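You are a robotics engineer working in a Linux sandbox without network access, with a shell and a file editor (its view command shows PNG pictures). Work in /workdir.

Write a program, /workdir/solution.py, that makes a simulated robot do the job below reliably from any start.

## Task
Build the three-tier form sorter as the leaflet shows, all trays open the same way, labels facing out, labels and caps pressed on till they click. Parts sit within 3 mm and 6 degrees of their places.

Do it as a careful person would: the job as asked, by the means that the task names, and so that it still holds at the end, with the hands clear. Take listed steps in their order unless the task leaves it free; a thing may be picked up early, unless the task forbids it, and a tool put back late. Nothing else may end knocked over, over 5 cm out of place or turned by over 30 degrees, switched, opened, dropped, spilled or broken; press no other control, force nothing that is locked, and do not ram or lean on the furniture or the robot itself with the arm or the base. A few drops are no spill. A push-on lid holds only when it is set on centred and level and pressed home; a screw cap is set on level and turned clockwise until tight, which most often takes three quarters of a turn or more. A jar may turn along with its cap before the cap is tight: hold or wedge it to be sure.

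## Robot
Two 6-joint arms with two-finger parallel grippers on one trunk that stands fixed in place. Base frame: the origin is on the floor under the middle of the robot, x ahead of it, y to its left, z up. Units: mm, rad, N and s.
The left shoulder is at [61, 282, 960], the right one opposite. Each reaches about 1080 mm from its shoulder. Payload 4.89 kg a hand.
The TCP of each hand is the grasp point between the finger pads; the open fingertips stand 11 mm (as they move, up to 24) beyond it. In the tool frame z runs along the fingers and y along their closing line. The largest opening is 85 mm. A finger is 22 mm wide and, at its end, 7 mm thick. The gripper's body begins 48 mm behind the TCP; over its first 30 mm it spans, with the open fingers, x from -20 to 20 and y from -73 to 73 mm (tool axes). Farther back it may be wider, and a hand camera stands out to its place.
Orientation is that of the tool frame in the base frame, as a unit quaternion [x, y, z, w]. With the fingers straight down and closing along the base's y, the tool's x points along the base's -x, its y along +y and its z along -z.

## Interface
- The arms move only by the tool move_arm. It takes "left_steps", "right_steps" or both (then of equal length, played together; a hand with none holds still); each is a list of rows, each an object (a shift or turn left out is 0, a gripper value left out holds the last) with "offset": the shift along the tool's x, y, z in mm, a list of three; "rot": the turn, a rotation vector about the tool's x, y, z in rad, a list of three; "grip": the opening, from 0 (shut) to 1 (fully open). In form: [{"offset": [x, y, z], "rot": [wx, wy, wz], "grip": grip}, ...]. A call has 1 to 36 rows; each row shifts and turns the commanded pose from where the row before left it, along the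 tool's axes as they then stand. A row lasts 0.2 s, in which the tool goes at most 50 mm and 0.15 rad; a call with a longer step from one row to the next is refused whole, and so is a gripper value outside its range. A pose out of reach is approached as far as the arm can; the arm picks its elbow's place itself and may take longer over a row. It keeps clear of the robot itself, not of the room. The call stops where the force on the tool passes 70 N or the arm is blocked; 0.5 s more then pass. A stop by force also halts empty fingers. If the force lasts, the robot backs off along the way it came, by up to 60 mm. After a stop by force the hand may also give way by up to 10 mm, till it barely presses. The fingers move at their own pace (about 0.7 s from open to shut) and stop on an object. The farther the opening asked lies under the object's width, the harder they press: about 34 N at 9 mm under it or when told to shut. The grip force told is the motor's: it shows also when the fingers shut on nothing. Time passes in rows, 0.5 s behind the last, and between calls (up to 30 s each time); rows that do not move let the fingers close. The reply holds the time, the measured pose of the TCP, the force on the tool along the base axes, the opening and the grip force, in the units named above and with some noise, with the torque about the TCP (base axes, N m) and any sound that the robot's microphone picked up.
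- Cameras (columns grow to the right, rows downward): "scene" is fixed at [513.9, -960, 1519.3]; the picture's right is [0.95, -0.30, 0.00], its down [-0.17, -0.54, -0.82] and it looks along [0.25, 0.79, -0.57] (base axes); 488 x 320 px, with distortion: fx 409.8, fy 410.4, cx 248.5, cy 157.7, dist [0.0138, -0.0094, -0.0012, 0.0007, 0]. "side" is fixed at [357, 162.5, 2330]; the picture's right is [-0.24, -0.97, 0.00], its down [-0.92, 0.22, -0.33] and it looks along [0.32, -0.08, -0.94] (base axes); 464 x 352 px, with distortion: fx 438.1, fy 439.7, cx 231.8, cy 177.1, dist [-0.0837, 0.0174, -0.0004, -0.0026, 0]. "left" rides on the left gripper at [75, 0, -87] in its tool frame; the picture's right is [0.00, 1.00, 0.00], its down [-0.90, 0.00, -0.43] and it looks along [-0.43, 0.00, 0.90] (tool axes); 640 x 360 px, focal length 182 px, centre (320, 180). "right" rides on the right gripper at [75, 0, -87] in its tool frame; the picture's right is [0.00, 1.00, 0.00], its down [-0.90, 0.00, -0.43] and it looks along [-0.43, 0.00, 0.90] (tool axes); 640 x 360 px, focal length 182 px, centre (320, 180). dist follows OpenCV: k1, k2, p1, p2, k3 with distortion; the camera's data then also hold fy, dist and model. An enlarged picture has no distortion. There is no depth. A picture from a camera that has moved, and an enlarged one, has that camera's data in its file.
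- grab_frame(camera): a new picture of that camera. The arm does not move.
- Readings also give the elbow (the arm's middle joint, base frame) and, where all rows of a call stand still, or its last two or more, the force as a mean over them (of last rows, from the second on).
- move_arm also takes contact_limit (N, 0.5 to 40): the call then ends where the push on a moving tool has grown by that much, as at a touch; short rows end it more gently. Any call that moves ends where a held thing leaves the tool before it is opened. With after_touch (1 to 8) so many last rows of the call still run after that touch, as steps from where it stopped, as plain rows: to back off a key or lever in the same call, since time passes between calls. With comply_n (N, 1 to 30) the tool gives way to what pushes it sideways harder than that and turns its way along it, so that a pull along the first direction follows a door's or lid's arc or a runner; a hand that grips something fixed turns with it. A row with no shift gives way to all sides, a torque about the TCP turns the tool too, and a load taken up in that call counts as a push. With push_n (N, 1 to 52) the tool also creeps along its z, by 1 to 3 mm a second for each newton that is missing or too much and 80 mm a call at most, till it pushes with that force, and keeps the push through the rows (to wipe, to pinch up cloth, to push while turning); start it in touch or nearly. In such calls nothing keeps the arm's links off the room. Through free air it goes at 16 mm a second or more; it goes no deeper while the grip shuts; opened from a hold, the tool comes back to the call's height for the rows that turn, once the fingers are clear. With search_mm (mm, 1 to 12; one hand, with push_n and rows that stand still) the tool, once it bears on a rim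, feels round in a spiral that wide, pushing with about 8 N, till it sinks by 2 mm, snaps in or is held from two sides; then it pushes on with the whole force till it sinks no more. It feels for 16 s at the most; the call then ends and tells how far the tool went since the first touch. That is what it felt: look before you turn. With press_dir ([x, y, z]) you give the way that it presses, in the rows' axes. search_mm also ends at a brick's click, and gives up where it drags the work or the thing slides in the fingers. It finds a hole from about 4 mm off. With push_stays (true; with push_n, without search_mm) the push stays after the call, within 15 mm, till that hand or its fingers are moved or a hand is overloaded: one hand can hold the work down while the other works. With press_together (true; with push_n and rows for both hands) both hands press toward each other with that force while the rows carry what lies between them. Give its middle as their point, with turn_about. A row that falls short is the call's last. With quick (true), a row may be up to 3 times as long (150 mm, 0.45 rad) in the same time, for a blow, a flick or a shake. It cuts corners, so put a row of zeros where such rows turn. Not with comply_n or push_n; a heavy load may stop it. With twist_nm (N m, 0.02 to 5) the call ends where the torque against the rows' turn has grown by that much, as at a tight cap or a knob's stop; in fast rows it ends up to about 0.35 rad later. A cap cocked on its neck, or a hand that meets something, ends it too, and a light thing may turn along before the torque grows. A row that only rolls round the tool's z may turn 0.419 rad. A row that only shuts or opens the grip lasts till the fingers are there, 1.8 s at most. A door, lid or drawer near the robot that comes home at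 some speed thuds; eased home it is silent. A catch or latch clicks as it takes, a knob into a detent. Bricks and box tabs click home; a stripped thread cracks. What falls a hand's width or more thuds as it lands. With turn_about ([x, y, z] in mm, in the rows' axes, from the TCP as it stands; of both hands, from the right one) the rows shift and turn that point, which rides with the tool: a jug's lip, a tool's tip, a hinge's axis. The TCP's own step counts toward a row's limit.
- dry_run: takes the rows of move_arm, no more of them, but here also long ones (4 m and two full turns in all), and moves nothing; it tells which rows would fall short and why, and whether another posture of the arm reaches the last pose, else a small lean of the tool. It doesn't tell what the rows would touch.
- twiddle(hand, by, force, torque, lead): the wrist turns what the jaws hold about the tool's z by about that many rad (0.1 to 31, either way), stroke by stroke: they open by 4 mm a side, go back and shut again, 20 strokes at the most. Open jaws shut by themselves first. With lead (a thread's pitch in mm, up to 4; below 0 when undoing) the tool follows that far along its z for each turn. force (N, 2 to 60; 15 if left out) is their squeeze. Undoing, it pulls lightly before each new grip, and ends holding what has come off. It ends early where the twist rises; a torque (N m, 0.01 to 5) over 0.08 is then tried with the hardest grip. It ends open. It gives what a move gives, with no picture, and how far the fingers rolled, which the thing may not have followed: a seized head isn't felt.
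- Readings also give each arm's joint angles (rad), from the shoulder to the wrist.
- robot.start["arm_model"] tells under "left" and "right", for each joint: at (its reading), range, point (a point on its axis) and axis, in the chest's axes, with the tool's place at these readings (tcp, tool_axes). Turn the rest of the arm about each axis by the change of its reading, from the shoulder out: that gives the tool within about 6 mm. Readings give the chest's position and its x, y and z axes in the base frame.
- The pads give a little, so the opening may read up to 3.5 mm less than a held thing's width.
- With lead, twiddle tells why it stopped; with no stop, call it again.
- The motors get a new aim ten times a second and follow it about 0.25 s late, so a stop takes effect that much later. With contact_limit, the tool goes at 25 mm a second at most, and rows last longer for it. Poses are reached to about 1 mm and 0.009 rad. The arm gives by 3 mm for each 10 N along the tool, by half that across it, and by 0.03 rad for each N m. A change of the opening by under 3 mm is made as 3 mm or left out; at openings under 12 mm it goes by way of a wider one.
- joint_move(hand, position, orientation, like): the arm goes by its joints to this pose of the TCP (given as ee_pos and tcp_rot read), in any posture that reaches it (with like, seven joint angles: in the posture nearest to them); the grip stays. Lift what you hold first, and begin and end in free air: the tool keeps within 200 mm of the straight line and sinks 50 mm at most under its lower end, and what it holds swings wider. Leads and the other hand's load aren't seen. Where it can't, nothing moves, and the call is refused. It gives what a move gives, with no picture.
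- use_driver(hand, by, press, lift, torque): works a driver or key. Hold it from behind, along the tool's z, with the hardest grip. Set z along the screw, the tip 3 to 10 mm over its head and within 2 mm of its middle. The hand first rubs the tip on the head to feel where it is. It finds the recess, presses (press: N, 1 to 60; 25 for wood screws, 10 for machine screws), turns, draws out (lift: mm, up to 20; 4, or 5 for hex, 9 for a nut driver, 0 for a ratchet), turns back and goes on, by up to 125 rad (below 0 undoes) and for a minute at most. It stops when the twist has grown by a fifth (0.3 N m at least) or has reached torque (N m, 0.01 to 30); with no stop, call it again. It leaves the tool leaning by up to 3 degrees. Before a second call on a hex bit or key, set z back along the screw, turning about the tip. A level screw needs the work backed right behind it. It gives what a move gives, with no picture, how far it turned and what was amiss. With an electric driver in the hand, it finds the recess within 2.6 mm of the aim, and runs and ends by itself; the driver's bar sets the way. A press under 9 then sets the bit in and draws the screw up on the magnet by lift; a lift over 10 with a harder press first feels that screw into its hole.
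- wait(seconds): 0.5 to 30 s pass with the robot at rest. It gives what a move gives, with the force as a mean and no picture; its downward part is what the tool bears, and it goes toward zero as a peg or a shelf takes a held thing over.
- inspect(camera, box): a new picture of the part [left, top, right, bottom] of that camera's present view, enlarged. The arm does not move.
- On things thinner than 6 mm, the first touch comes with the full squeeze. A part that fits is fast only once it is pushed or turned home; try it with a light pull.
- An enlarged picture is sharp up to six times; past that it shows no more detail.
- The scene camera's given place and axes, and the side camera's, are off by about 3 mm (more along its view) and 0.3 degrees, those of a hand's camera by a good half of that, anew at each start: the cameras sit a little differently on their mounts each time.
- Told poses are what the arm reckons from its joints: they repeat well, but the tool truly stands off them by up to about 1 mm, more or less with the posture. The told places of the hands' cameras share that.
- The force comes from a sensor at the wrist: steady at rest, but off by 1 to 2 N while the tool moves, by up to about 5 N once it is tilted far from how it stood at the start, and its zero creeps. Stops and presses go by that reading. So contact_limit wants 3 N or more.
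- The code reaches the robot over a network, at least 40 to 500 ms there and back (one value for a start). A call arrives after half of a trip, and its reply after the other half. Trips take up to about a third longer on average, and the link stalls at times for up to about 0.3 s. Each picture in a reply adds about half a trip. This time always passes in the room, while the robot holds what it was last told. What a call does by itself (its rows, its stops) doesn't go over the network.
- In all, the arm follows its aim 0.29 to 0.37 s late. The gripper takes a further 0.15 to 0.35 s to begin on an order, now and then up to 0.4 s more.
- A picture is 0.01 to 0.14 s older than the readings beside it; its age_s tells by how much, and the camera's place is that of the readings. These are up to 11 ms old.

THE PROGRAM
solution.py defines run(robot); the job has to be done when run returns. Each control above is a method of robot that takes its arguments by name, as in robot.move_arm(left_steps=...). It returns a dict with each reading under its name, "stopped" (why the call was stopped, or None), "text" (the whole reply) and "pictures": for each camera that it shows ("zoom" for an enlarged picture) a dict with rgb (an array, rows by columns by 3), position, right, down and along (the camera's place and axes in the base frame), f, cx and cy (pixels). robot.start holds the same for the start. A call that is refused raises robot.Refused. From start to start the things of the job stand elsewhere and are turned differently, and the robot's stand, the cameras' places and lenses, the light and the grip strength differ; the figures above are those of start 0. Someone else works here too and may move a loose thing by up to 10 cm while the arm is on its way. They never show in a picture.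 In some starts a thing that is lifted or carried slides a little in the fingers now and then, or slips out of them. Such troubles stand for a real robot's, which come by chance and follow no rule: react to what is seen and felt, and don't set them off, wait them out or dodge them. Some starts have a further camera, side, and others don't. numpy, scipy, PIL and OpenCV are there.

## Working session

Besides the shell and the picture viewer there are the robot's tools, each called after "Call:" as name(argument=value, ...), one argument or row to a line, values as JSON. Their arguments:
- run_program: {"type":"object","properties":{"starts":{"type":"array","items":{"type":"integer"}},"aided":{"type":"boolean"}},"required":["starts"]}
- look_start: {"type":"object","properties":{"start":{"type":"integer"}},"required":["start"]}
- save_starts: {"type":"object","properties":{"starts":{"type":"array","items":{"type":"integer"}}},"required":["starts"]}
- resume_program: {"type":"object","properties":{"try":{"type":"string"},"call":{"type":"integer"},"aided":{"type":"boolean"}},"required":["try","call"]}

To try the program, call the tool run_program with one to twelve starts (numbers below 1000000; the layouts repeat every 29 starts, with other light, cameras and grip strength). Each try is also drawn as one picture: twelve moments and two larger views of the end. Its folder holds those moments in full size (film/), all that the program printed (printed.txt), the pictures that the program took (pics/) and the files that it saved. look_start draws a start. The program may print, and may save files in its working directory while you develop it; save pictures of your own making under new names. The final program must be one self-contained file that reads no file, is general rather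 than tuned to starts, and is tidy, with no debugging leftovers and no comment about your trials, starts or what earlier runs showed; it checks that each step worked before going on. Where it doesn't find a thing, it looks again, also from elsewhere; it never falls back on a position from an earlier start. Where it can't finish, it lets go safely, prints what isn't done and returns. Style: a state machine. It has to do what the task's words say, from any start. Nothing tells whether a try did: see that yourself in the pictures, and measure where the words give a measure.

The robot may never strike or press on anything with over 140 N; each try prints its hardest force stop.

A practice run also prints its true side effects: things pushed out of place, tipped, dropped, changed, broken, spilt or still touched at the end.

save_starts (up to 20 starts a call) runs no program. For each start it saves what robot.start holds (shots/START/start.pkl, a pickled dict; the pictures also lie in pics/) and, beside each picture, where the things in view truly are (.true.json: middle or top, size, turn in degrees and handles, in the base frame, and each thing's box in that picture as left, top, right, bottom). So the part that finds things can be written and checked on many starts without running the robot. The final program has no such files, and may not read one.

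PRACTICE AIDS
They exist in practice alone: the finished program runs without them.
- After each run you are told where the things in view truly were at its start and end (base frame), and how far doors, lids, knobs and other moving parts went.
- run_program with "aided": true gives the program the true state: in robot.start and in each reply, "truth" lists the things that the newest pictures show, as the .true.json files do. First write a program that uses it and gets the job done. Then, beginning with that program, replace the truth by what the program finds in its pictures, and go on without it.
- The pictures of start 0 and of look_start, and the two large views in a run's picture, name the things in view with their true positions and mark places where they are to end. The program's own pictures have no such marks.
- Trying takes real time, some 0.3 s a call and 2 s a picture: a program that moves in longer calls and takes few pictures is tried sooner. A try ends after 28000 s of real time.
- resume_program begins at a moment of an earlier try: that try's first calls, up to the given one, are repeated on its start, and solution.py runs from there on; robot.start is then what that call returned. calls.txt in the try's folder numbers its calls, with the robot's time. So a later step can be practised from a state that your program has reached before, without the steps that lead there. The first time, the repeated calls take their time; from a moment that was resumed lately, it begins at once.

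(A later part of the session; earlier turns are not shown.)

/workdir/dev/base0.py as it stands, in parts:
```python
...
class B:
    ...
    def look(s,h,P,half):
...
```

View /workdir/tmp/b.png

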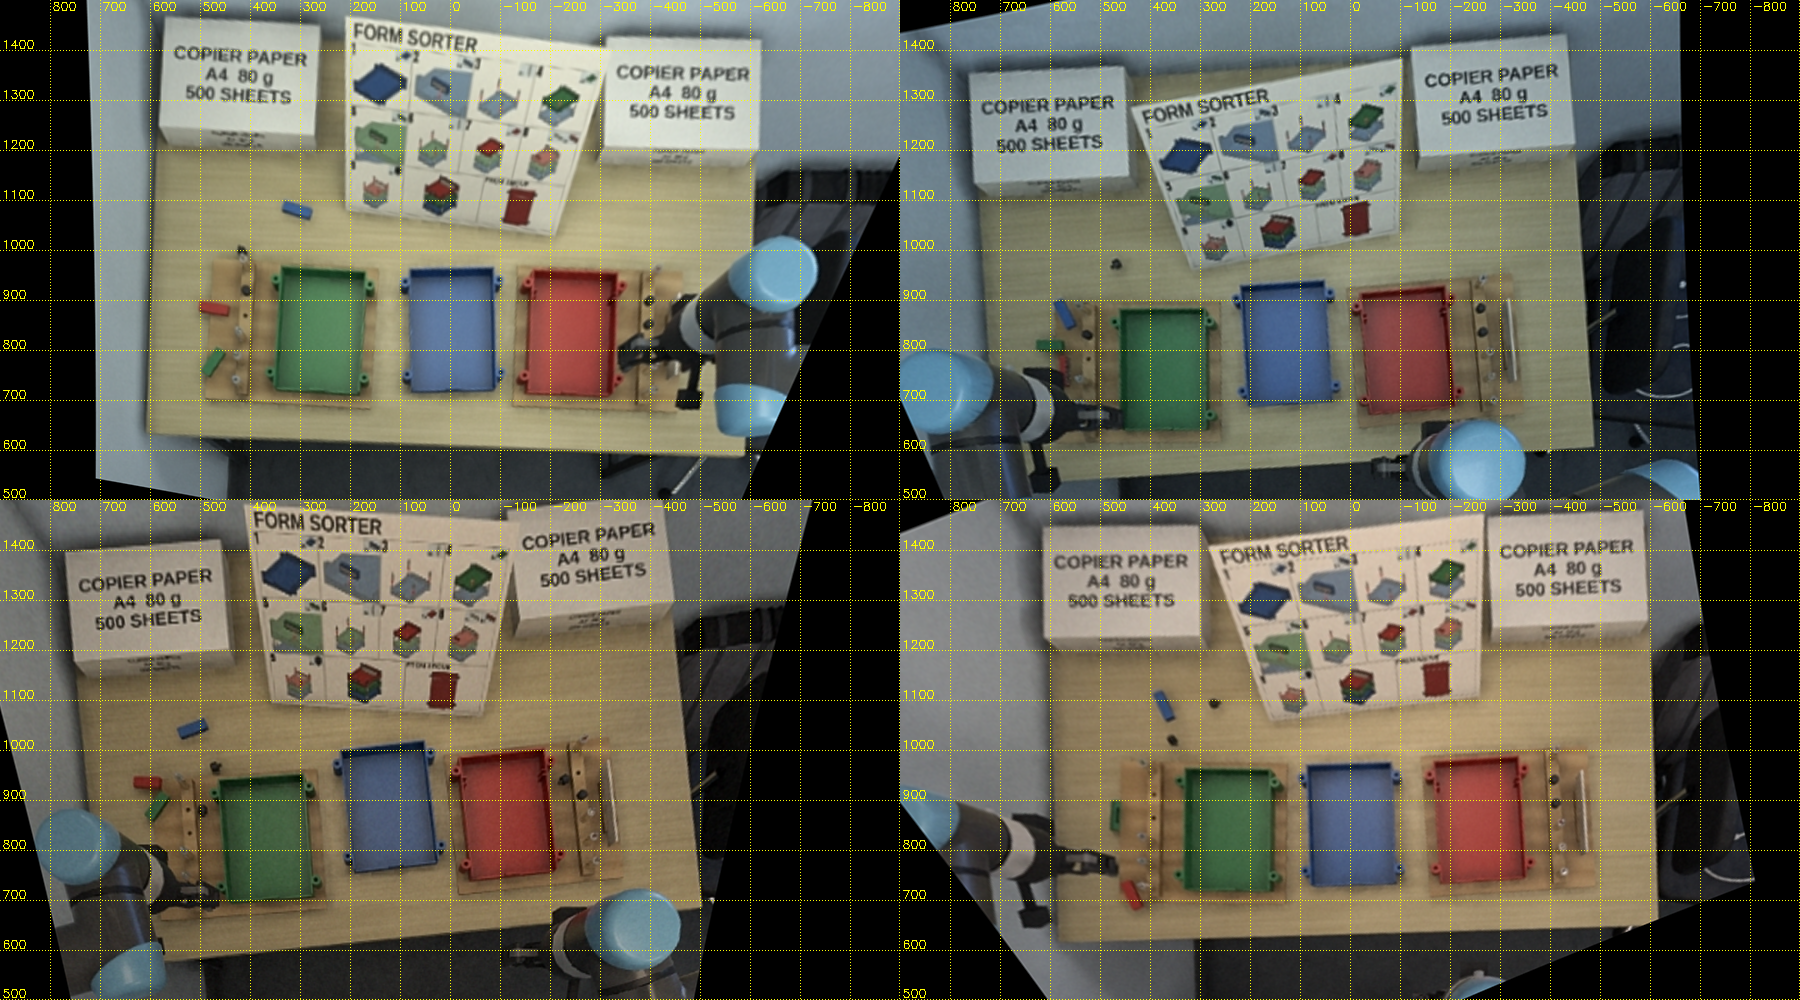

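View /workdir/tmp/a.png

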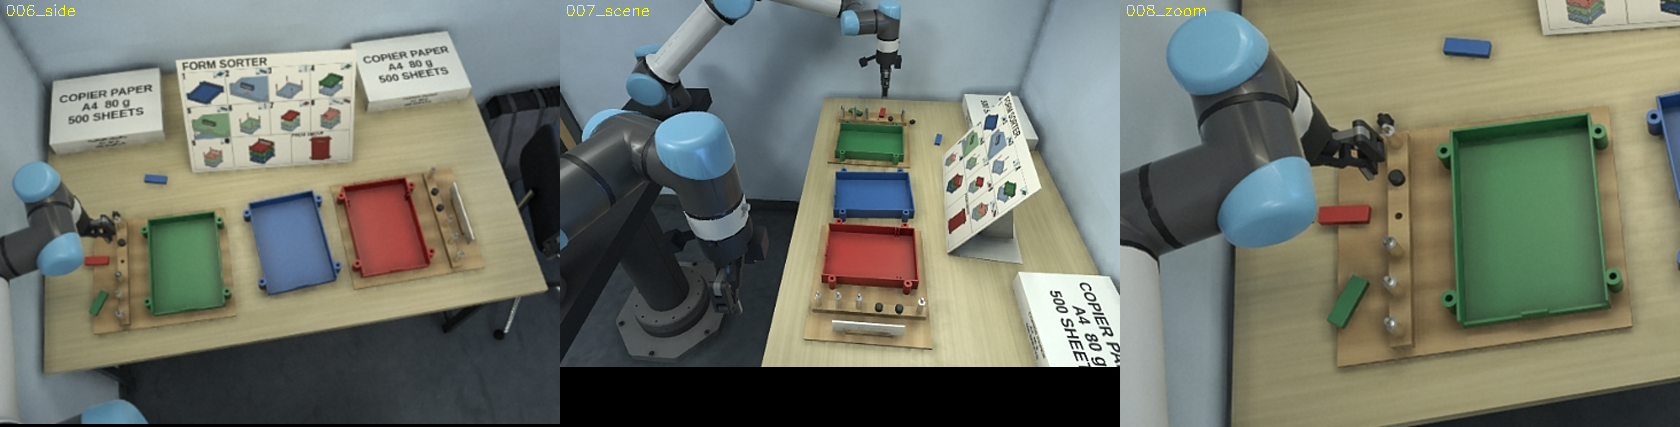

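```bash
cd /workdir; cat > tmp/c.py <<'E'
import pickle,numpy as np,cv2
from scipy.spatial.transform import Rotation as Rot
ims=[]
for i in range(12):
    s=pickle.load(open(f'shots/{i}/start.pkl','rb'))
    for h in ('left','right'):
        p=s['pictures'][h]; R=Rot.from_quat(s[h+'_tcp_rot']).as_matrix()
        A=R.T@np.array([p['right'],p['down'],p['along']]).T
        print(i,h,np.round(R.T@(p['position']-np.array(s[h+'_ee_pos'])),1),np.round(Rot.from_matrix(A).as_euler('xyz',degrees=True),2),p['f'],p['cx'],p['cy'],p['rgb'].shape,s[h+'_gripper_width'])
        ims.append(cv2.resize(p['rgb'][195:235,225:265],None,fx=5,fy=5,interpolation=cv2.INTER_CUBIC))
        ims[-1][50,:]=(255,0,0);ims[-1][:,150]=(255,0,0)
cv2.imwrite('tmp/a.png',np.vstack([np.hstack(ims[k:k+8]) for k in range(0,24,8)])[...,::-1])
E
python3 tmp/c.py
```

```text
0 left [ 75.1   0.3 -89. ] [-2.557e+01 -6.000e-02  9.005e+01] 181.8 320.0 180.0 (360, 640, 3) 85.2
0 right [ 74.2  -0.6 -88. ] [-2.552e+01 -2.000e-02  9.002e+01] 181.8 320.0 180.0 (360, 640, 3) 85.2
1 left [ 75.    0.4 -88.7] [-2.549e+01  3.000e-02  8.993e+01] 181.8 320.0 180.0 (360, 640, 3) 85.0
1 right [ 74.   -0.7 -87.5] [-2.549e+01  4.000e-02  8.994e+01] 181.8 320.0 180.0 (360, 640, 3) 85.0
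2 left [ 75.2   0.5 -89.1] [-2.555e+01  1.000e-02  8.993e+01] 181.8 320.0 180.0 (360, 640, 3) 85.1
2 right [ 74.2  -0.6 -87.9] [-2.56e+01 -5.00e-02  8.99e+01] 181.8 320.0 180.0 (360, 640, 3) 85.1
3 left [ 75.    0.2 -88.7] [-2.558e+01  2.000e-02  8.995e+01] 181.8 320.0 180.0 (360, 640, 3) 85.3
3 right [ 74.   -0.8 -87.7] [-2.565e+01  1.000e-02  9.000e+01] 181.8 320.0 180.0 (360, 640, 3) 85.3
4 left [ 75.    0.2 -89.1] [-25.54  -0.11  90.04] 181.8 320.0 180.0 (360, 640, 3) 85.1
4 right [ 73.7  -0.5 -87.6] [-2.552e+01 -8.000e-02  9.006e+01] 181.8 320.0 180.0 (360, 640, 3) 85.1
5 left [ 75.    0.3 -88.9] [-2.541e+01 -2.000e-02  9.005e+01] 181.8 320.0 180.0 (360, 640, 3) 85.3
5 right [ 74.   -0.6 -87.7] [-2.538e+01 -4.000e-02  9.003e+01] 181.8 320.0 180.0 (360, 640, 3) 85.3
6 left [ 74.9   0.5 -88.8] [-25.49  -0.14  90.01] 181.8 320.0 180.0 (360, 640, 3) 85.2
6 right [ 74.   -0.5 -87.7] [-25.49  -0.14  89.98] 181.8 320.0 180.0 (360, 640, 3) 85.2
7 left [ 74.9   0.3 -88.6] [-2.554e+01 -6.000e-02  8.989e+01] 181.8 320.0 180.0 (360, 640, 3) 85.0
7 right [ 74.1  -0.6 -87.9] [-2.556e+01 -5.000e-02  8.985e+01] 181.8 320.0 180.0 (360, 640, 3) 85.0
8 left [ 74.9   0.3 -88.8] [-2.537e+01  7.000e-02  8.995e+01] 181.8 320.0 180.0 (360, 640, 3) 85.2
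8 right [ 74.2  -0.6 -87.7] [-2.536e+01  6.000e-02  8.988e+01] 181.8 320.0 180.0 (360, 640, 3) 85.2
9 left [ 75.2   0.4 -88.8] [-25.49  -0.14  90.  ] 181.8 320.0 180.0 (360, 640, 3) 85.2
9 right [ 73.8  -0.7 -87.5] [-2.549e+01 -7.000e-02  9.002e+01] 181.8 320.0 180.0 (360, 640, 3) 85.2
10 left [ 74.9   0.4 -89. ] [-2.552e+01 -1.000e-02  9.010e+01] 181.8 320.0 180.0 (360, 640, 3) 85.3
10 right [ 73.8  -0.5 -87.5] [-25.48   0.    90.02] 181.8 320.0 180.0 (360, 640, 3) 85.3
11 left [ 75.3  -0.1 -88.9] [-2.549e+01  8.000e-02  8.990e+01] 181.8 320.0 180.0 (360, 640, 3) 85.2
11 right [ 73.9  -0.6 -87.7] [-25.43   0.11  89.98] 181.8 320.0 180.0 (360, 640, 3) 85.2
```

View /workdir/tmp/a.png

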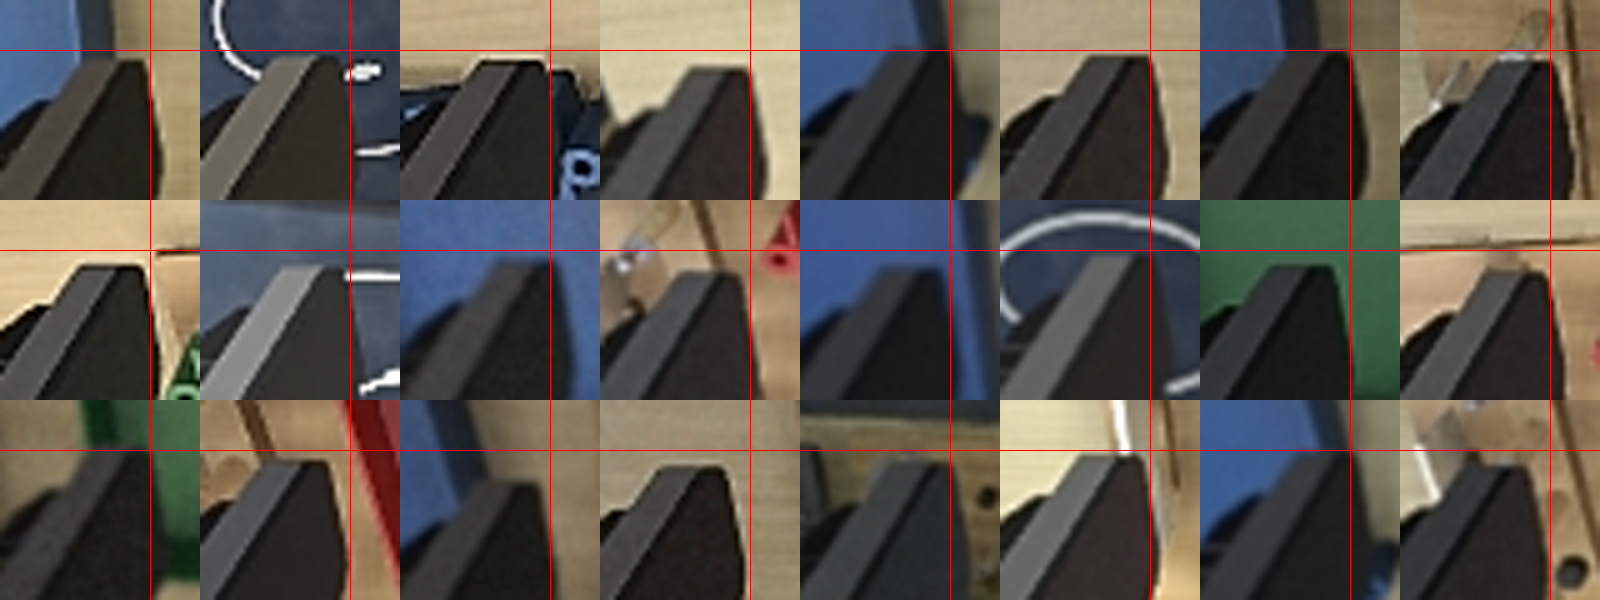

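```bash
cd /workdir; cat > dev/a_math.py <<'E'
"""Builds the three-tier form sorter that the leaflet shows. Units: mm, rad, N."""
import math

import cv2
import numpy as np
from scipy import ndimage
from scipy.optimize import least_squares
from scipy.spatial.transform import Rotation

X, Y, Z = np.eye(3)
HANDS = ("left", "right")
DOWN = np.diag([-1.0, 1.0, -1.0])


class Setback(Exception):
    """A step did not work out; it may be tried again after a new look."""


# ------------------------------------------------------------------ frames

def unit(v):
    v = np.asarray(v, float)
    return v / (np.linalg.norm(v, axis=-1, keepdims=True) + 1e-12)


def turn(rotvec):
    return Rotation.from_rotvec(np.array(rotvec, float)).as_matrix()


def rotvec(R):
    return Rotation.from_matrix(np.array(R)).as_rotvec()


def wrap(angle):
    return (angle + np.pi) % (2 * np.pi) - np.pi


def frame(p=(0, 0, 0), R=None):
    T = np.eye(4)
    T[:3, 3] = p
    if R is not None:
        T[:3, :3] = R
    return T


def flat_frame(x, y, z, yaw):
    return frame((x, y, z), turn(Z * yaw))


def inverse(T):
    return frame(-T[:3, :3].T @ T[:3, 3], T[:3, :3].T)


def apply(T, points):
    return np.asarray(points, float) @ T[:3, :3].T + T[:3, 3]


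def shifted(T, by):
    """The frame moved along the base axes."""
    return frame(T[:3, 3] + by, T[:3, :3])


def yaw_of(T):
    return math.atan2(T[1, 0], T[0, 0])


def angle_between(a, b):
    return math.acos(float(np.clip(unit(a) @ unit(b), -1, 1)))


def axes_from(z, y):
    """Axes with this z, and y as near to the given one as may be."""
    z = unit(z)
    x = unit(np.cross(y, z))
    return np.column_stack([x, np.cross(z, x), z])


def swing(a, b):
    """The least turn that takes direction a to direction b."""
    axis = np.cross(a, b)
    if np.linalg.norm(axis) < 1e-9:
        axis = np.cross(a, X if abs(unit(a)[0]) < 0.9 else Y)
    return turn(unit(axis) * angle_between(a, b))


def gap_between(A, B):
    """Distance and angle between two frames."""
    return (float(np.linalg.norm(A[:3, 3] - B[:3, 3])),
            float(np.linalg.norm(rotvec(A[:3, :3].T @ B[:3, :3]))))


def blend(A, B, share):
    return frame(A[:3, 3] + share * (B[:3, 3] - A[:3, 3]),
                 A[:3, :3] @ turn(share * rotvec(A[:3, :3].T @ B[:3, :3])))


# -------------------------------------------------------------- kinematics

class Kinematics:
    """One arm, in the posture with the elbow up and the wrist ahead of the forearm."""

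    def __init__(self, start, hand):
        model = start["arm_model"][hand]
        used = [0, 1, 3, 4, 5, 6]
        point = np.array(model["point"], float)[used] + start["chest position"]
        axis = np.array(model["axis"], float)[used]
        tcp = np.array(model["tcp"], float) + start["chest position"]
        self.range = np.array(model["range"], float)[used]
        self.base = point[0]
        self.side = 1.0 if self.base[1] > 0 else -1.0
        across = unit(axis[1])
        self.lateral = (point - self.base) @ across
        plane = point - self.lateral[:, None] * across
        self.upper = np.linalg.norm(plane[2] - plane[1])
        self.fore = np.linalg.norm(plane[3] - plane[2])
        self.wrist = (point[5] - point[4]) @ unit(axis[4])
        self.hand = -(point[4] - tcp) @ np.array(model["tool_axes"][2], float)

    def _plane(self, heading):
        c, s, o = np.cos(heading), np.sin(heading), np.zeros_like(heading)
        return np.stack([c, s, o], -1), np.stack([-s, c, o], -1)

    def solve(self, poses):
        """Joint angles for tool poses (n, 4, 4), and how much room is left to the limits."""
        poses = np.asarray(poses).reshape(-1, 4, 4)
        x, z = poses[:, :3, 0], poses[:, :3, 2]
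        centre = poses[:, :3, 3] - self.hand * z - self.base
        radius = np.maximum(np.hypot(centre[:, 0], centre[:, 1]), 1.0)
        heading = (np.arctan2(centre[:, 1], centre[:, 0])
                   - np.arcsin(np.clip(self.lateral[4] / radius, -1, 1)))
        u, n = self._plane(heading)
        e = unit(np.cross(z, n))
        w = centre - self.wrist * e
        out, up = (w * u).sum(1), w[:, 2]
        span = np.hypot(out, up)
        elbow = np.arccos(np.clip((span ** 2 - self.upper ** 2 - self.fore ** 2)
                                  / (2 * self.upper * self.fore), -1, 1))
        lift = np.arctan2(out, up) - np.arctan2(self.fore * np.sin(elbow),
                                                self.upper + self.fore * np.cos(elbow))
        pitch = lift + elbow + np.arctan2(e[:, 2], (e * u).sum(1))
        sway = np.arccos(np.clip(self.side * (z * n).sum(1), -1, 1))
        roll = self.side * np.arctan2((np.cross(z, e) * x).sum(1), -(e * x).sum(1))
        q = np.stack([-self.side * heading, lift, elbow, pitch, sway, roll], 1)
        room = np.minimum(q - self.range[:, 0], self.range[:, 1] - q).min(1)
        room = np.minimum(room, np.minimum(elbow - 0.12, np.sin(sway) - 0.3))
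        return q, room

    def links(self, q):
        """Tool poses and the points along the arm for joint angles (n, 6)."""
        q = np.asarray(q, float).reshape(-1, 6)
        u, n = self._plane(-self.side * q[:, 0])

        def ray(angle):
            return np.sin(angle)[:, None] * u + np.cos(angle)[:, None] * Z

        elbow = self.base + self.upper * ray(q[:, 1])
        end = elbow + self.fore * ray(q[:, 1] + q[:, 2])
        e = ray(q[:, 1] + q[:, 2] - q[:, 3] + np.pi / 2)
        bend = end + self.lateral[4] * n
        centre = bend + self.wrist * e
        z = np.sin(q[:, 4:5]) * np.cross(n, e) + self.side * np.cos(q[:, 4:5]) * n
        x = -np.cos(q[:, 5:6]) * e + self.side * np.sin(q[:, 5:6]) * np.cross(z, e)
        poses = np.tile(np.eye(4), (len(q), 1, 1))
        poses[:, :3] = np.stack([x, np.cross(z, x), z, centre + self.hand * z], -1)
        return poses, dict(n=n, e=e, z=z, elbow=elbow, end=end, bend=bend, centre=centre)
E
cat > tmp/k.py <<'E'
exec(open('dev/a_math.py').read())
import pickle
np.set_printoptions(precision=3,suppress=True,linewidth=150)
for i in (0,10):
  s=pickle.load(open(f'shots/{i}/start.pkl','rb'))
  for h in HANDS:
    k=Kinematics(s,h); print(k.base,k.lateral,k.upper,k.fore,k.wrist,k.hand)
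    T=frame(s[h+'_ee_pos'],Rotation.from_quat(s[h+'_tcp_rot']).as_matrix())
    q,room=k.solve(T); print(q,room,s[h+'_joint angles'], np.abs(k.links(q)[0][0]-T).max())
    # product of exponentials check
    m=s['arm_model'][h]
    for t in range(3):
        q=np.array(m['at'])+np.random.randn(7)*.4; q[2]=0
        M=np.eye(4)
        for j in (0,1,3,4,5,6):
            R=turn(np.array(m['axis'][j])*(q[j]-m['at'][j]));p=np.array(m['point'][j]); M=M@frame(p-R@p,R)
        M=shifted(M@frame(m['tcp'],np.array(m['tool_axes']).T),s['chest position'])
        print('   ',k.solve(M)[0]-q[[0,1,3,4,5,6]])
E
python3 tmp/k.py
```

```text
[ 59.8 420.  960.1] [   0.    -138.004   -7.043   -7.075 -133.979 -134.009] 424.99530097621806 391.9610554008443 100.0524816308162 242.04993
[[-0.007  0.413  1.458  1.872  1.571 -0.007]] [0.7] [-0.007, 0.412, 0.0, 1.459, 1.873, 1.571, -0.007] 1.000444171950221e-10
    [[ 0.    -0.     0.     0.     1.811  0.   ]]
    [[ 0.    -0.     0.     0.    -0.581  0.   ]]
    [[ 0.     0.     0.     0.    -1.226  0.   ]]
[  59.8 -420.   960.1] [  0.    137.988   6.983   7.003 134.013 133.908] 424.99431219876726 392.07327070128855 -99.93849160060832 242.0909999999999
[[-0.845  0.208  1.682  1.892  1.569 -0.845]] [0.7] [-0.845, -0.272, 0.0, 2.145, 1.874, 1.573, -0.845] 7.480593922082335e-11
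    [[-0.     0.462 -0.561 -0.099 -0.726 -0.   ]]
    [[-0.     0.474 -0.466  0.008  0.347 -0.   ]]
    [[ 0.     0.516 -0.322  0.195  0.135 -0.   ]]
[ 59.8 420.1 959.9] [   0.    -137.987   -6.997   -7.043 -134.009 -133.996] 424.95001675494655 391.97869571459677 99.94046963140744 242.04423999999992
[[-0.945 -0.684  2.313  1.629  1.571 -0.945]] [0.549] [-0.948, -0.686, 0.0, 2.313, 1.627, 1.571, -0.948] 8.105871529551223e-11
    [[ 0.     0.001 -0.     0.    -1.289  0.   ]]
    [[ 0.     0.001 -0.     0.     1.17   0.   ]]
    [[ 0.     0.002 -0.     0.001 -0.656  0.   ]]
[  59.8 -419.9  959.9] [  0.    138.      7.026   7.002 134.002 133.922] 424.97996659862395 392.03534208535797 -100.00006799987818 242.00019999999986
[[-0.001  0.858  0.611  1.472  1.571  0.001]] [0.491] [0.0, 0.311, 0.0, 1.485, 1.798, 1.571, 0.0] 9.981704351957887e-11
    [[-0.     0.667 -1.091 -0.424  0.243 -0.   ]]
    [[-0.     0.373 -0.137  0.236  1.328  0.   ]]
    [[ 1.532  0.369  0.004 -2.999 -1.606 -2.943]]
```

```bash
cd /workdir; python3 - <<'E'
s=open('dev/a_math.py').read()
s=s.replace("self.wrist = (point[5] - point[4]) @ unit(axis[4])","self.wrist = abs((point[5] - point[4]) @ unit(axis[4]))")
s=s.replace("np.clip(self.side * (z * n).sum(1), -1, 1))","np.clip(-self.side * (z * n).sum(1), -1, 1))")
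s=s.replace("np.cross(n, e) + self.side * np.cos(q[:, 4:5]) * n","np.cross(n, e) - self.side * np.cos(q[:, 4:5]) * n")
open('dev/a_math.py','w').write(s)
E
python3 tmp/k.py | head -12
cat > dev/x_rig.py <<'E'

# ---- experiment rig
import pickle
np.set_printoptions(precision=3,suppress=True,linewidth=150)
CAM=frame((75,0,-88),np.array([[0,1,0],[-.902,0,-.4316],[-.4316,0,.902]]).T)
class Rig:
    def __init__(s,robot):
        s.r=robot; s.last=dict(robot.start); s.cmd={h:s.pose(h) for h in HANDS}; s.shots=[]
    def upd(s,r):
        s.last.update(r); return r
    def pose(s,h):
        return frame(s.last[h+'_ee_pos'],Rotation.from_quat(s.last[h+'_tcp_rot']).as_matrix())
    def rows(s,A,B,step=35,astep=.12,tail=True):
        d,a=gap_between(A,B)
        n=max(1,math.ceil(d/step),math.ceil(a/astep))
        sh=list(np.linspace(0,1,n+1))
        if tail and d/n>8: sh.insert(-1,1-3.0/d)
        P=[blend(A,B,x) for x in sh]
        return [dict(offset=(inverse(a)@b)[:3,3].tolist(),rot=rotvec((inverse(a)@b)[:3,:3]).tolist()) for a,b in zip(P,P[1:])]
    def go(s,h,T,step=35,grip=None,tail=True,quiet=False,**kw):
        rows=s.rows(s.cmd[h],T,step,tail=tail)
        if grip is not None: rows[0]['grip']=grip/85
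        while rows:
            r=s.upd(s.r.move_arm(**{h+'_steps':rows[:36]},**kw)); rows=rows[36:]
            if r['stopped']: print('STOP',r['stopped']);break
        M=s.pose(h); s.cmd[h]=M if r['stopped'] else T
        if not quiet: s.show(h,r,T)
        return r
    def show(s,h,r,T=None):
        M=s.pose(h)
        if T is None: T=s.cmd[h]
        extra={k:v for k,v in r.items() if k not in ('text','stopped','pictures','truth','clock') and not k.startswith(('left_','right_','chest','left joints','right joints'))}
        print(h,np.round(M[:3,3],1),'err',np.round(M[:3,3]-T[:3,3],1),rotvec(M[:3,:3]@T[:3,:3].T),'F',r[h+'_wrist_force'],'M',r[h+'_ft_torque'],'w',r[h+'_gripper_width'],r[h+'_grasp_force'],'t',r['clock'],extra or '')
    def grip(s,h,w):
        r=s.upd(s.r.move_arm(**{h+'_steps':[{'grip':w/85}]})); s.show(h,r); return r
    def rel(s,h,d,**kw): return s.go(h,shifted(s.cmd[h],np.array(d,float)),**kw)
    def look(s,h,P,half,tag='',cam=None):
        cam=cam or h
        if cam in HANDS:
            v=apply(inverse(s.pose(cam)@CAM),P); W,H,f,cx,cy=640,360,181.8,320,180
        else:
            p=s.r.start['pictures'][cam] if cam in s.r.start['pictures'] else s.r.grab_frame(camera=cam)['pictures'][cam]
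            v=np.array([p['right'],p['down'],p['along']])@(np.array(P)-p['position']); H,W=p['rgb'].shape[:2]; f,cx,cy=p['f'],p['cx'],p['cy']
        u=cx+f*v[0]/v[2]; w=cy+f*v[1]/v[2]
        hw=min(W/2,max(W/12,f*half/v[2])); hh=hw*H/W
        u=np.clip(u,hw,W-hw);w=np.clip(w,hh,H-hh)
        r=s.r.inspect(camera=cam,box=[float(u-hw),float(w-hh),float(u+hw),float(w+hh)])
        return s.keep(h,cam,r['pictures']['zoom'],tag,r)
    def grab(s,h,tag=''):
        r=s.r.grab_frame(camera=h); return s.keep(h,h,r['pictures'][h],tag,r)
    def keep(s,h,cam,p,tag,r):
        s.shots.append(dict(p,tag=tag,cam=cam,tool=s.pose(h) if h in HANDS else None,w=s.last.get(h+'_gripper_width'),truth=r.get('truth'))); return p
    def save(s): pickle.dump(s.shots,open('shots.pkl','wb'))
def tool(x,y,z,roll=0,pitch=0,sway=0):
    return frame((x,y,z),turn(X*np.radians(sway))@turn(-Y*np.radians(pitch))@turn(Z*np.radians(roll))@DOWN)
def camview(P,dist,roll=0,pitch=0,sway=0,up=12):
    T=tool(0,0,0,roll,pitch,sway); C=T@CAM
    d=C[:3,:3]@np.array([0,-np.sin(np.radians(up)),np.cos(np.radians(up))])
    return shifted(T,np.array(P)-dist*d-C[:3,3])
E
cat > dev/e4.py <<'E'
def run(robot):
    b=Rig(robot); L='left'
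    b.go('right',tool(450,-560,1020))
    b.go(L,tool(600,300,1000))
    B=flat_frame(832,-6,740,np.radians(1))
    b.go(L,tool(660,200,880))
    for w in (85,60,20):
        b.grip(L,w); T=b.pose(L)
        for sy in (-1,1): b.look(L,apply(T,[0,sy*(w/2+3),5]),20,f'finger{w}')
        b.grab(L,f'finger{w}')
    b.grip(L,85)
    H=apply(B,[-95,91,36])
    for roll,pitch,sway in ((0,0,0),(0,25,0),(70,0,0),(140,0,0),(-70,0,0),(-140,0,0),(0,-10,20)):
        b.go(L,camview(H,200,roll,pitch,sway))
        b.look(L,H,20,'hFL')
        b.look(L,apply(B,[-116,0,20]),20,'tab')
        b.look(L,apply(B,[-95,-91,36]),20,'hFR')
        b.look(L,apply(B,[95,91,36]),20,'hBL')
    for k,(x,y,r,p) in enumerate(((800,0,0,15),(830,100,0,10),(800,0,90,0),(900,0,0,30))):
        b.go(L,tool(x,y,900,r,p)); b.grab(L,'tray')
        for P,t in (([95,91,36],'hBL'),([95,-91,36],'hBR'),([-95,-91,36],'hFR'),([-95,91,36],'hFL')): b.look(L,apply(B,P),20,t)
    b.go(L,tool(680,100,950,0))
    b.go('right',tool(680,-170,1000,90,0,60))
    for roll in (0,90):
        for w in (85,20):
            b.go(L,tool(680,100,950,roll),grip=w); b.grip(L,w)
            b.look(L,[680,100,1040],200,f'grip{roll}_{w}',cam='right')
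    b.save()
E
cat dev/a_math.py dev/x_rig.py dev/e4.py > solution.py
```

```text
[ 59.8 420.  960.1] [   0.    -138.004   -7.043   -7.075 -133.979 -134.009] 424.99530097621806 391.9610554008443 100.0524816308162 242.04993
[[-0.007  0.413  1.458  1.872  1.571 -0.007]] [0.7] [-0.007, 0.412, 0.0, 1.459, 1.873, 1.571, -0.007] 1.000444171950221e-10
    [[ 0. -0.  0.  0. -0.  0.]]
    [[ 0. -0.  0.  0.  0.  0.]]
    [[ 0.    -0.     0.001  0.    -0.     0.   ]]
[  59.8 -420.   960.1] [  0.    137.988   6.983   7.003 134.013 133.908] 424.99431219876726 392.07327070128855 99.93849160060832 242.0909999999999
[[-0.845 -0.272  2.145  1.875  1.572 -0.845]] [0.7] [-0.845, -0.272, 0.0, 2.145, 1.874, 1.573, -0.845] 7.480593922082335e-11
    [[-0. -0.  0. -0.  0. -0.]]
    [[ 0. -0. -0. -0.  0. -0.]]
    [[ 0. -0. -0. -0.  0. -0.]]
[ 59.8 420.1 959.9] [   0.    -137.987   -6.997   -7.043 -134.009 -133.996] 424.95001675494655 391.97869571459677 99.94046963140744 242.04423999999992
[[-0.945 -0.684  2.313  1.629  1.571 -0.945]] [0.549] [-0.948, -0.686, 0.0, 2.313, 1.627, 1.571, -0.948] 8.105871529551223e-11
```

Call:
run_program(
  starts=[10],
)

```text
start 10: the program ran to its end; ended at 61 s after 89 calls; force stops 0; side effects: none; picture: runs/007_start10/film.png
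truly, at the start (base frame, mm): blue form tray middle [832.0, -6.0, 758.0], turned -89.0 degrees; riser middle [723.0, 408.0, 784.0], turned -94.0 degrees; riser middle [701.0, -383.0, 784.0], turned -92.0 degrees; riser middle [769.0, 406.0, 784.0], turned -94.0 degrees; riser middle [952.0, 394.0, 784.0], turned -94.0 degrees; green form tray middle [827.0, 251.0, 766.0], turned -94.0 degrees; riser middle [747.0, -385.0, 784.0], turned -92.0 degrees; riser middle [814.0, 403.0, 784.0], turned -94.0 degrees; riser middle [931.0, -393.0, 784.0], turned -92.0 degrees; riser middle [793.0, -387.0, 784.0], turned -92.0 degrees; red form tray middle [822.0, -238.0, 766.0], turned -92.0 degrees; divider middle [814.0, -438.0, 768.0], turned -2.0 degrees; blue label clip middle [1077.0, 300.0, 746.0], turned -107.0 degrees; green label clip middle [772.0, 466.0, 754.0], turned -34.0 degrees; red label clip middle [879.0, 464.0, 754.0], turned 80.0 degrees; corner cap middle [995.0, 410.0, 749.0], turned -150.0 degrees
truly, at the end (base frame, mm): blue form tray middle [832.0, -6.0, 758.0], turned -89.0 degrees; riser middle [723.0, 408.0, 784.0], turned -94.0 degrees; riser middle [701.0, -383.0, 784.0], turned -92.0 degrees; riser middle [769.0, 406.0, 784.0], turned -94.0 degrees; riser middle [952.0, 394.0, 784.0], turned -94.0 degrees; green form tray middle [827.0, 251.0, 766.0], turned -94.0 degrees; riser middle [747.0, -385.0, 784.0], turned -92.0 degrees; riser middle [814.0, 403.0, 784.0], turned -94.0 degrees; riser middle [931.0, -393.0, 784.0], turned -92.0 degrees; riser middle [793.0, -387.0, 784.0], turned -92.0 degrees; red form tray middle [822.0, -238.0, 766.0], turned -92.0 degrees; divider middle [814.0, -438.0, 768.0], turned -2.0 degrees; blue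 label clip middle [1077.0, 300.0, 746.0], turned -107.0 degrees; green label clip middle [772.0, 466.0, 754.0], turned -34.0 degrees; red label clip middle [879.0, 464.0, 754.0], turned 80.0 degrees; corner cap middle [995.0, 410.0, 749.0], turned -150.0 degrees
4.0 mm and 0.122 rad)'}
left [714.5 116.5 892.1] err [-85.5 116.5  -7.9] [-0.427  0.066  2.784] F [0.6, -0.4, 0.4] M [0.05, 0.1, 0.01] w 85.3 0.0 t 35.1 {'left hand out of reach, approached as far as the arm can': 'row 3 (row 3: joint 6 at its end (1 is at the shoulder); short by 11.0 mm and 0.122 rad)'}
left [708.7 108.3 891.1] err [-121.3    8.3   -8.9] [-0.315  0.047  2.79 ] F [0.3, 0.8, -0.1] M [-0.1, 0.06, 0.01] w 85.3 0.1 t 36.5 {'left hand out of reach, approached as far as the arm can': 'row 1 (row 1: joint 6 at its end (1 is at the shoulder); short by 25.0 mm and 0.017 rad)'}
left [709.5 110.6 891. ] err [-90.5 110.6  -9. ] [-0.048 -0.03   1.235] F [-0.3, 0.3, 0.1] M [-0.04, -0.05, 0.01] w 85.3 0.1 t 37.8 {'left hand out of reach, approached as far as the arm can': 'row 1 (row 1: joint 6 at its end (1 is at the shoulder); short by 5.0 mm and 0.105 rad)'}
left [742.3 204.8 891.1] err [-157.7  204.8   -8.9] [-0.047 -0.031  1.237] F [-1.0, 1.0, -0.6] M [-0.13, -0.11, -0.12] w 85.3 0.1 t 41.7 
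left [572.6  31.1 935.7] err [-107.4  -68.9  -14.3] [-0.045 -0.028  1.235] F [0.7, 0.5, 0.1] M [-0.07, 0.12, 0.0] w 85.3 0.1 t 44.6 
right [ 679.5 -169.4 1000.6] err [-0.5  0.6  0.6] [-0.    -0.001 -0.002] F [0.1, 1.2, 0.5] M [-0.22, -0.03, -0.04] w 85.3 0.1 t 48.8 
left [572.9  31.4 935.7] err [-107.1  -68.6  -14.3] [-0.045 -0.028  1.235] F [0.8, 0.5, 0.6] M [-0.06, 0.14, 0.01] w 85.3 0.0 t 49.7 
left [572.9  31.4 935.7] err [-107.1  -68.6  -14.3] [-0.045 -0.028  1.235] F [0.6, 0.5, 0.5] M [-0.06, 0.11, 0.0] w 85.3 0.0 t 50.6 
left [572.9  31.4 935.7] err [-107.1  -68.6  -14.3] [-0.045 -0.028  1.235] F [0.6, 0.3, 0.3] M [-0.03, 0.11, 0.0] w 19.7 0.1 t 52.6 
left [572.9  31.4 935.7] err [-107.1  -68.6  -14.3] [-0.045 -0.028  1.235] F [0.5, 0.4, 0.0] M [-0.06, 0.09, 0.0] w 19.7 0.0 t 53.6 
left [573.1  32.3 936.4] err [-106.9  -67.7  -13.6] [-0.046 -0.028  1.052] F [-0.1, 0.5, 0.3] M [-0.06, 0.0, 0.0] w 85.3 0.1 t 57.0 {'left hand out of reach, approached as far as the arm can': 'row 13 (row 13: joint 6 at its end (1 is at the shoulder); short by 2.0 mm and 0.07 rad)'}
left [573.   32.3 936.3] err [-107.   -67.7  -13.7] [-0.047 -0.027  1.051] F [0.0, 0.4, 0.4] M [-0.06, 0.02, 0.0] w 85.3 0.1 t 57.9 
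left [573.   32.3 936.3] err [-107.   -67.7  -13.7] [-0.047 -0.027  1.051] F [-0.1, 0.7, 0.5] M [-0.11, 0.0, 0.0] w 20.0 0.0 t 59.7 
left [573.   32.3 936.3] err [-107.   -67.7  -13.7] [-0.047 -0.027  1.051] F [-0.4, 0.6, 0.3] M [-0.09, -0.02, 0.0] w 20.0 0.0 t 60.6
```

```bash
cd /workdir; d=runs/$(ls runs | tail -1); head -c 3500 $d/printed.txt; ls $d
```

```text
right [ 450.1 -560.  1020.2] err [0.1 0.  0.2] [ 0.    -0.002 -0.002] F [0.0, 0.6, -0.1] M [-0.09, 0.01, -0.01] w 85.3 0.0 t 3.2 
left [ 600.4  299.5 1000.6] err [ 0.4 -0.5  0.6] [ 0.     0.002 -0.002] F [-0.3, 0.4, -0.2] M [-0.07, -0.03, 0.01] w 85.3 0.1 t 6.3 
left [659.8 199.3 880.5] err [-0.2 -0.7  0.5] [0.002 0.002 0.   ] F [0.3, 0.6, 0.7] M [-0.09, 0.06, 0.01] w 85.3 0.0 t 8.2 
left [659.7 199.5 880.7] err [-0.3 -0.5  0.7] [0. 0. 0.] F [0.2, 0.5, 0.5] M [-0.08, 0.04, 0.01] w 85.3 0.1 t 9.2 
left [659.7 199.5 880.7] err [-0.3 -0.5  0.7] [0. 0. 0.] F [0.3, 0.5, 0.6] M [-0.08, 0.06, 0.01] w 60.5 0.0 t 10.7 
left [659.7 199.5 880.7] err [-0.3 -0.5  0.7] [0. 0. 0.] F [0.4, 0.8, 0.8] M [-0.11, 0.08, 0.02] w 20.5 0.0 t 12.5 
left [659.7 199.5 880.7] err [-0.3 -0.5  0.7] [0. 0. 0.] F [0.3, 0.2, 0.8] M [-0.04, 0.07, 0.02] w 85.3 0.0 t 14.4 
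left [763.2  83.5 882.5] err [-0.3  0.2  0.1] [ 0.002  0.002 -0.002] F [0.0, 0.1, 0.4] M [-0.01, 0.01, 0.01] w 85.3 0.1 t 16.4 
left [715.4  83.7 884.5] err [-0.5  0.4  0.2] [ 0.002  0.001 -0.002] F [0.4, 1.6, -1.5] M [-0.19, 0.03, -0.1] w 85.3 0.0 t 18.4 
left [744.8 110.3 882.6] err [-0.2  0.6  0.2] [0.003 0.002 0.001] F [-0.3, -0.3, 0.6] M [0.03, -0.04, 0.0] w 85.3 0.0 t 21.7 
left [713.5 101.9 882.7] err [-0.4  0.5  0.3] [ 0.001  0.004 -0.002] F [0.5, 0.1, 0.4] M [0.0, 0.07, 0.02] w 85.3 0.0 t 24.9 
left [718.5  97.4 883. ] err [-26.5  40.5   0.6] [-0.004  0.003 -2.272] F [-0.8, 0.6, -0.5] M [-0.09, -0.09, 0.02] w 85.3 0.0 t 26.8 {'left hand out of reach, approached as far as the arm can': 'row 4 (row 4: joint 6 at its end (1 is at the shoulder); short by 4.0 mm and 0.122 rad)'}
left [744.5 115.6 883.2] err [30.6 50.3  0.8] [-0.006  0.001 -2.275] F [-0.2, 0.0, 0.3] M [-0.01, 0.0, 0.01] w 85.3 0.0 t 30.0 
left [716.2  95.7 876.1] err [-65.4  46.5   6.2] [-0.107 -0.303  2.801] F [0.9, 1.2, 0.3] M [-0.15, 0.16, -0.04] w 85.3 0.0 t 33.5 {'left hand out of reach, approached as far as the arm can': 'row 12 (row 12: joint 6 at its end (1 is at the shoulder); short by 4.0 mm and 0.122 rad)'}
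left [714.5 116.5 892.1] err [-85.5 116.5  -7.9] [-0.427  0.066  2.784] F [0.6, -0.4, 0.4] M [0.05, 0.1, 0.01] w 85.3 0.0 t 35.1 {'left hand out of reach, approached as far as the arm can': 'row 3 (row 3: joint 6 at its end (1 is at the shoulder); short by 11.0 mm and 0.122 rad)'}
left [708.7 108.3 891.1] err [-121.3    8.3   -8.9] [-0.315  0.047  2.79 ] F [0.3, 0.8, -0.1] M [-0.1, 0.06, 0.01] w 85.3 0.1 t 36.5 {'left hand out of reach, approached as far as the arm can': 'row 1 (row 1: joint 6 at its end (1 is at the shoulder); short by 25.0 mm and 0.017 rad)'}
left [709.5 110.6 891. ] err [-90.5 110.6  -9. ] [-0.048 -0.03   1.235] F [-0.3, 0.3, 0.1] M [-0.04, -0.05, 0.01] w 85.3 0.1 t 37.8 {'left hand out of reach, approached as far as the arm can': 'row 1 (row 1: joint 6 at its end (1 is at the shoulder); short by 5.0 mm and 0.105 rad)'}
left [742.3 204.8 891.1] err [-157.7  204.8   -8.9] [-0.047 -0.031  1.237] F [-1.0, 1.0, -0.6] M [-0.13, -0.11, -0.12] w 85.3 0.1 t 41.7 
left [572.6  31.1 935.7] err [-107.4  -68.9  -14.3] [-0.045 -0.028  1.235] F [0.7, 0.5, 0.1] M [-0.07, 0.12, 0.0] w 85.3 0.1 t 44.6 
right [ 679.5 -169.4 1000.6] err [-0.5  0.6  0.6] [-0.    -0.001 -0.002] F [0.1, 1.2, 0.5] M [-0.22, -0.03, -0.04] w 85.3 0.1 t 48.8 
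left [572.9  31.4 935.7] err [-107.1  -68.6  -14.3] [-0.045 -0.028  1.235] F [0.8, 0.5, 0.6] M [-0.06, 0.14, 0.01] w 85.3 0.0 t 49.7 
left [572.9  31.4 935.7] err [-107.1  -68.6  -14.3] calls.txt
film
film.png
pics
printed.txt
shots.pkl
solution.py
```

```bash
cd /workdir; python3 - <<'E'
s=open('dev/x_rig.py').read()
s=s.replace("s.shots=[]\n","s.shots=[]\n        import pickle as pk\n        st=robot.start if 'arm_model' in robot.start else pk.load(open('/workdir/shots/0/start.pkl','rb'))\n        s.kin={h:Kinematics(st,h) for h in HANDS}\n")
s=s.replace("""        rows=s.rows(s.cmd[h],T,step,tail=tail)
""","""        q,room=s.kin[h].solve([s.cmd[h],T])
        if room[1]<0: print('UNREACHABLE',T[:3,3],q[1]); return
        if gap_between(s.cmd[h],T)[1]>0.3 or abs(q[0,5]-q[1,5])>1:
            n=200; P=s.kin[h].links(q[0]+np.linspace(0,1,n)[:,None]*(q[1]-q[0]))[0]
            keep=[P[0]]
            for i in range(1,n):
                d,a=gap_between(keep[-1],P[i])
                if d>step or a>.12 or i==n-1: keep.append(P[i])
            rows=[r for a,b in zip(keep,keep[1:]) for r in s.rows(a,b,60,.15,tail=tail and b is keep[-1])]
        else: rows=s.rows(s.cmd[h],T,step,tail=tail)
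""")
s=s.replace("s.cmd[h]=M if r['stopped'] else T","s.cmd[h]=M if r['stopped'] or (not kw and (gap_between(M,T)[0]>8 or gap_between(M,T)[1]>.05)) else T")
open('dev/x_rig.py','w').write(s)
s=open('dev/e4.py').read()
s=s.replace("(70,0,0),(140,0,0),(-70,0,0),(-140,0,0),(0,-10,20)","(70,0,0),(140,0,0),(-70,0,0),(-140,0,0),(0,-10,-20)")
open('dev/e4.py','w').write(s)
E
cat dev/a_math.py dev/x_rig.py dev/e4.py > solution.py
```

```text
(no output)
```

Call:
run_program(
  starts=[10],
)

```text
start 10: the program ran to its end; ended at 70 s after 89 calls; force stops 0; side effects: none; picture: runs/008_start10/film.png
truly, at the start (base frame, mm): blue form tray middle [832.0, -6.0, 758.0], turned -89.0 degrees; riser middle [723.0, 408.0, 784.0], turned -94.0 degrees; riser middle [701.0, -383.0, 784.0], turned -92.0 degrees; riser middle [769.0, 406.0, 784.0], turned -94.0 degrees; riser middle [952.0, 394.0, 784.0], turned -94.0 degrees; green form tray middle [827.0, 251.0, 766.0], turned -94.0 degrees; riser middle [747.0, -385.0, 784.0], turned -92.0 degrees; riser middle [814.0, 403.0, 784.0], turned -94.0 degrees; riser middle [931.0, -393.0, 784.0], turned -92.0 degrees; riser middle [793.0, -387.0, 784.0], turned -92.0 degrees; red form tray middle [822.0, -238.0, 766.0], turned -92.0 degrees; divider middle [814.0, -438.0, 768.0], turned -2.0 degrees; blue label clip middle [1077.0, 300.0, 746.0], turned -107.0 degrees; green label clip middle [772.0, 466.0, 754.0], turned -34.0 degrees; red label clip middle [879.0, 464.0, 754.0], turned 80.0 degrees; corner cap middle [995.0, 410.0, 749.0], turned -150.0 degrees
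truly, at the end (base frame, mm): blue form tray middle [832.0, -6.0, 758.0], turned -89.0 degrees; riser middle [723.0, 408.0, 784.0], turned -94.0 degrees; riser middle [701.0, -383.0, 784.0], turned -92.0 degrees; riser middle [769.0, 406.0, 784.0], turned -94.0 degrees; riser middle [952.0, 394.0, 784.0], turned -94.0 degrees; green form tray middle [827.0, 251.0, 766.0], turned -94.0 degrees; riser middle [747.0, -385.0, 784.0], turned -92.0 degrees; riser middle [814.0, 403.0, 784.0], turned -94.0 degrees; riser middle [931.0, -393.0, 784.0], turned -92.0 degrees; riser middle [793.0, -387.0, 784.0], turned -92.0 degrees; red form tray middle [822.0, -238.0, 766.0], turned -92.0 degrees; divider middle [814.0, -438.0, 768.0], turned -2.0 degrees; blue label clip middle [1077.0, 300.0, 746.0], turned -107.0 degrees; green label clip middle [772.0, 466.0, 754.0], turned -34.0 degrees; red label clip middle [879.0, 464.0, 754.0], turned 80.0 degrees; corner cap middle [995.0, 410.0, 749.0], turned -150.0 degrees
1.7] M [-0.18, -0.02, -0.09] w 85.3 0.1 t 18.4 
left [744.4 109.4 882.6] err [-0.6 -0.3  0.2] [-0.003 -0.002  0.001] F [-0.3, -0.4, 0.1] M [0.06, -0.04, 0.01] w 85.3 0.1 t 21.7 
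left [713.5 101.3 882.5] err [-0.4 -0.1  0.1] [-0.001 -0.002  0.002] F [0.8, 0.6, 0.2] M [-0.08, 0.13, 0.0] w 85.3 0.1 t 24.8 
left [744.3  56.3 883. ] err [-0.7 -0.6  0.6] [ 0.002  0.003 -0.005] F [-0.4, 0.6, 0.2] M [-0.08, -0.04, 0.01] w 85.3 0.1 t 31.6 
left [713.   64.9 882.7] err [-0.9 -0.4  0.3] [ 0.001 -0.002 -0.002] F [0.0, 0.4, 0.2] M [-0.05, -0.01, 0.02] w 85.3 0.0 t 34.7 
left [781.  117.3 870.3] err [-0.6 -0.2  0.4] [ 0.001 -0.001 -0.006] F [0.4, -0.3, 0.9] M [0.09, 0.02, 0.01] w 85.3 0.0 t 39.8 
left [798.9  -0.6 899.6] err [-1.1 -0.6 -0.4] [ 0.001  0.001 -0.006] F [0.2, 1.4, -1.0] M [-0.21, 0.04, -0.06] w 85.3 0.0 t 42.0 
left [829.3  99.5 900.3] err [-0.7 -0.5  0.3] [-0.004 -0.004 -0.004] F [-0.1, 0.5, -0.8] M [-0.07, -0.01, -0.01] w 85.3 0.1 t 43.9 
left [799.2  -0.4 900.5] err [-0.8 -0.4  0.5] [-0.001  0.004 -0.003] F [0.3, 0.9, 0.3] M [-0.13, 0.06, 0.0] w 85.3 0.0 t 47.7 
left [899.1  -0.7 900. ] err [-0.9 -0.7  0. ] [ 0.003 -0.002 -0.003] F [0.2, 2.5, -2.3] M [-0.3, -0.05, -0.2] w 85.3 0.0 t 51.6 
left [678.8 100.1 950.5] err [-1.2  0.1  0.5] [-0.004 -0.002 -0.002] F [0.3, 0.3, 0.0] M [-0.03, 0.07, 0.01] w 85.3 0.1 t 54.4 
right [ 680.  -169.2 1000.3] err [0.  0.8 0.3] [-0.    -0.001 -0.002] F [0.0, 1.4, 0.9] M [-0.27, -0.03, -0.03] w 85.3 0.0 t 58.3 
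left [679.   99.6 950.3] err [-1.  -0.4  0.3] [-0.004  0.    -0.002] F [0.0, 0.1, -0.1] M [-0.01, 0.01, 0.02] w 85.3 0.0 t 59.2 
left [679.   99.6 950.3] err [-1.  -0.4  0.3] [-0.004  0.    -0.002] F [-0.2, 0.2, 0.0] M [-0.03, -0.02, 0.01] w 85.3 0.0 t 60.2 
left [679.   99.6 950.3] err [-1.  -0.4  0.3] [-0.004  0.    -0.002] F [-0.1, 0.5, 0.0] M [-0.06, 0.0, 0.01] w 19.7 0.0 t 62.0 
left [679.   99.6 950.3] err [-1.  -0.4  0.3] [-0.004  0.    -0.002] F [-0.2, 0.2, 0.1] M [-0.03, -0.02, 0.03] w 19.7 0.0 t 62.9 
left [679.   99.5 950.4] err [-1.  -0.5  0.4] [ 0.001 -0.001 -0.003] F [0.0, 0.8, -0.2] M [-0.12, -0.01, 0.01] w 85.3 0.1 t 66.3 
left [679.   99.5 950.4] err [-1.  -0.5  0.4] [-0.    -0.003 -0.006] F [0.1, 0.2, 0.0] M [-0.03, 0.0, 0.01] w 85.3 0.1 t 67.2 
left [679.   99.5 950.4] err [-1.  -0.5  0.4] [-0.    -0.003 -0.006] F [0.2, 0.2, 0.2] M [-0.04, 0.04, 0.01] w 20.0 0.0 t 69.0 
left [679.   99.5 950.4] err [-1.  -0.5  0.4] [-0.    -0.003 -0.006] F [0.1, 0.4, -0.3] M [-0.05, 0.01, 0.01] w 20.0 0.0 t 70.0
```

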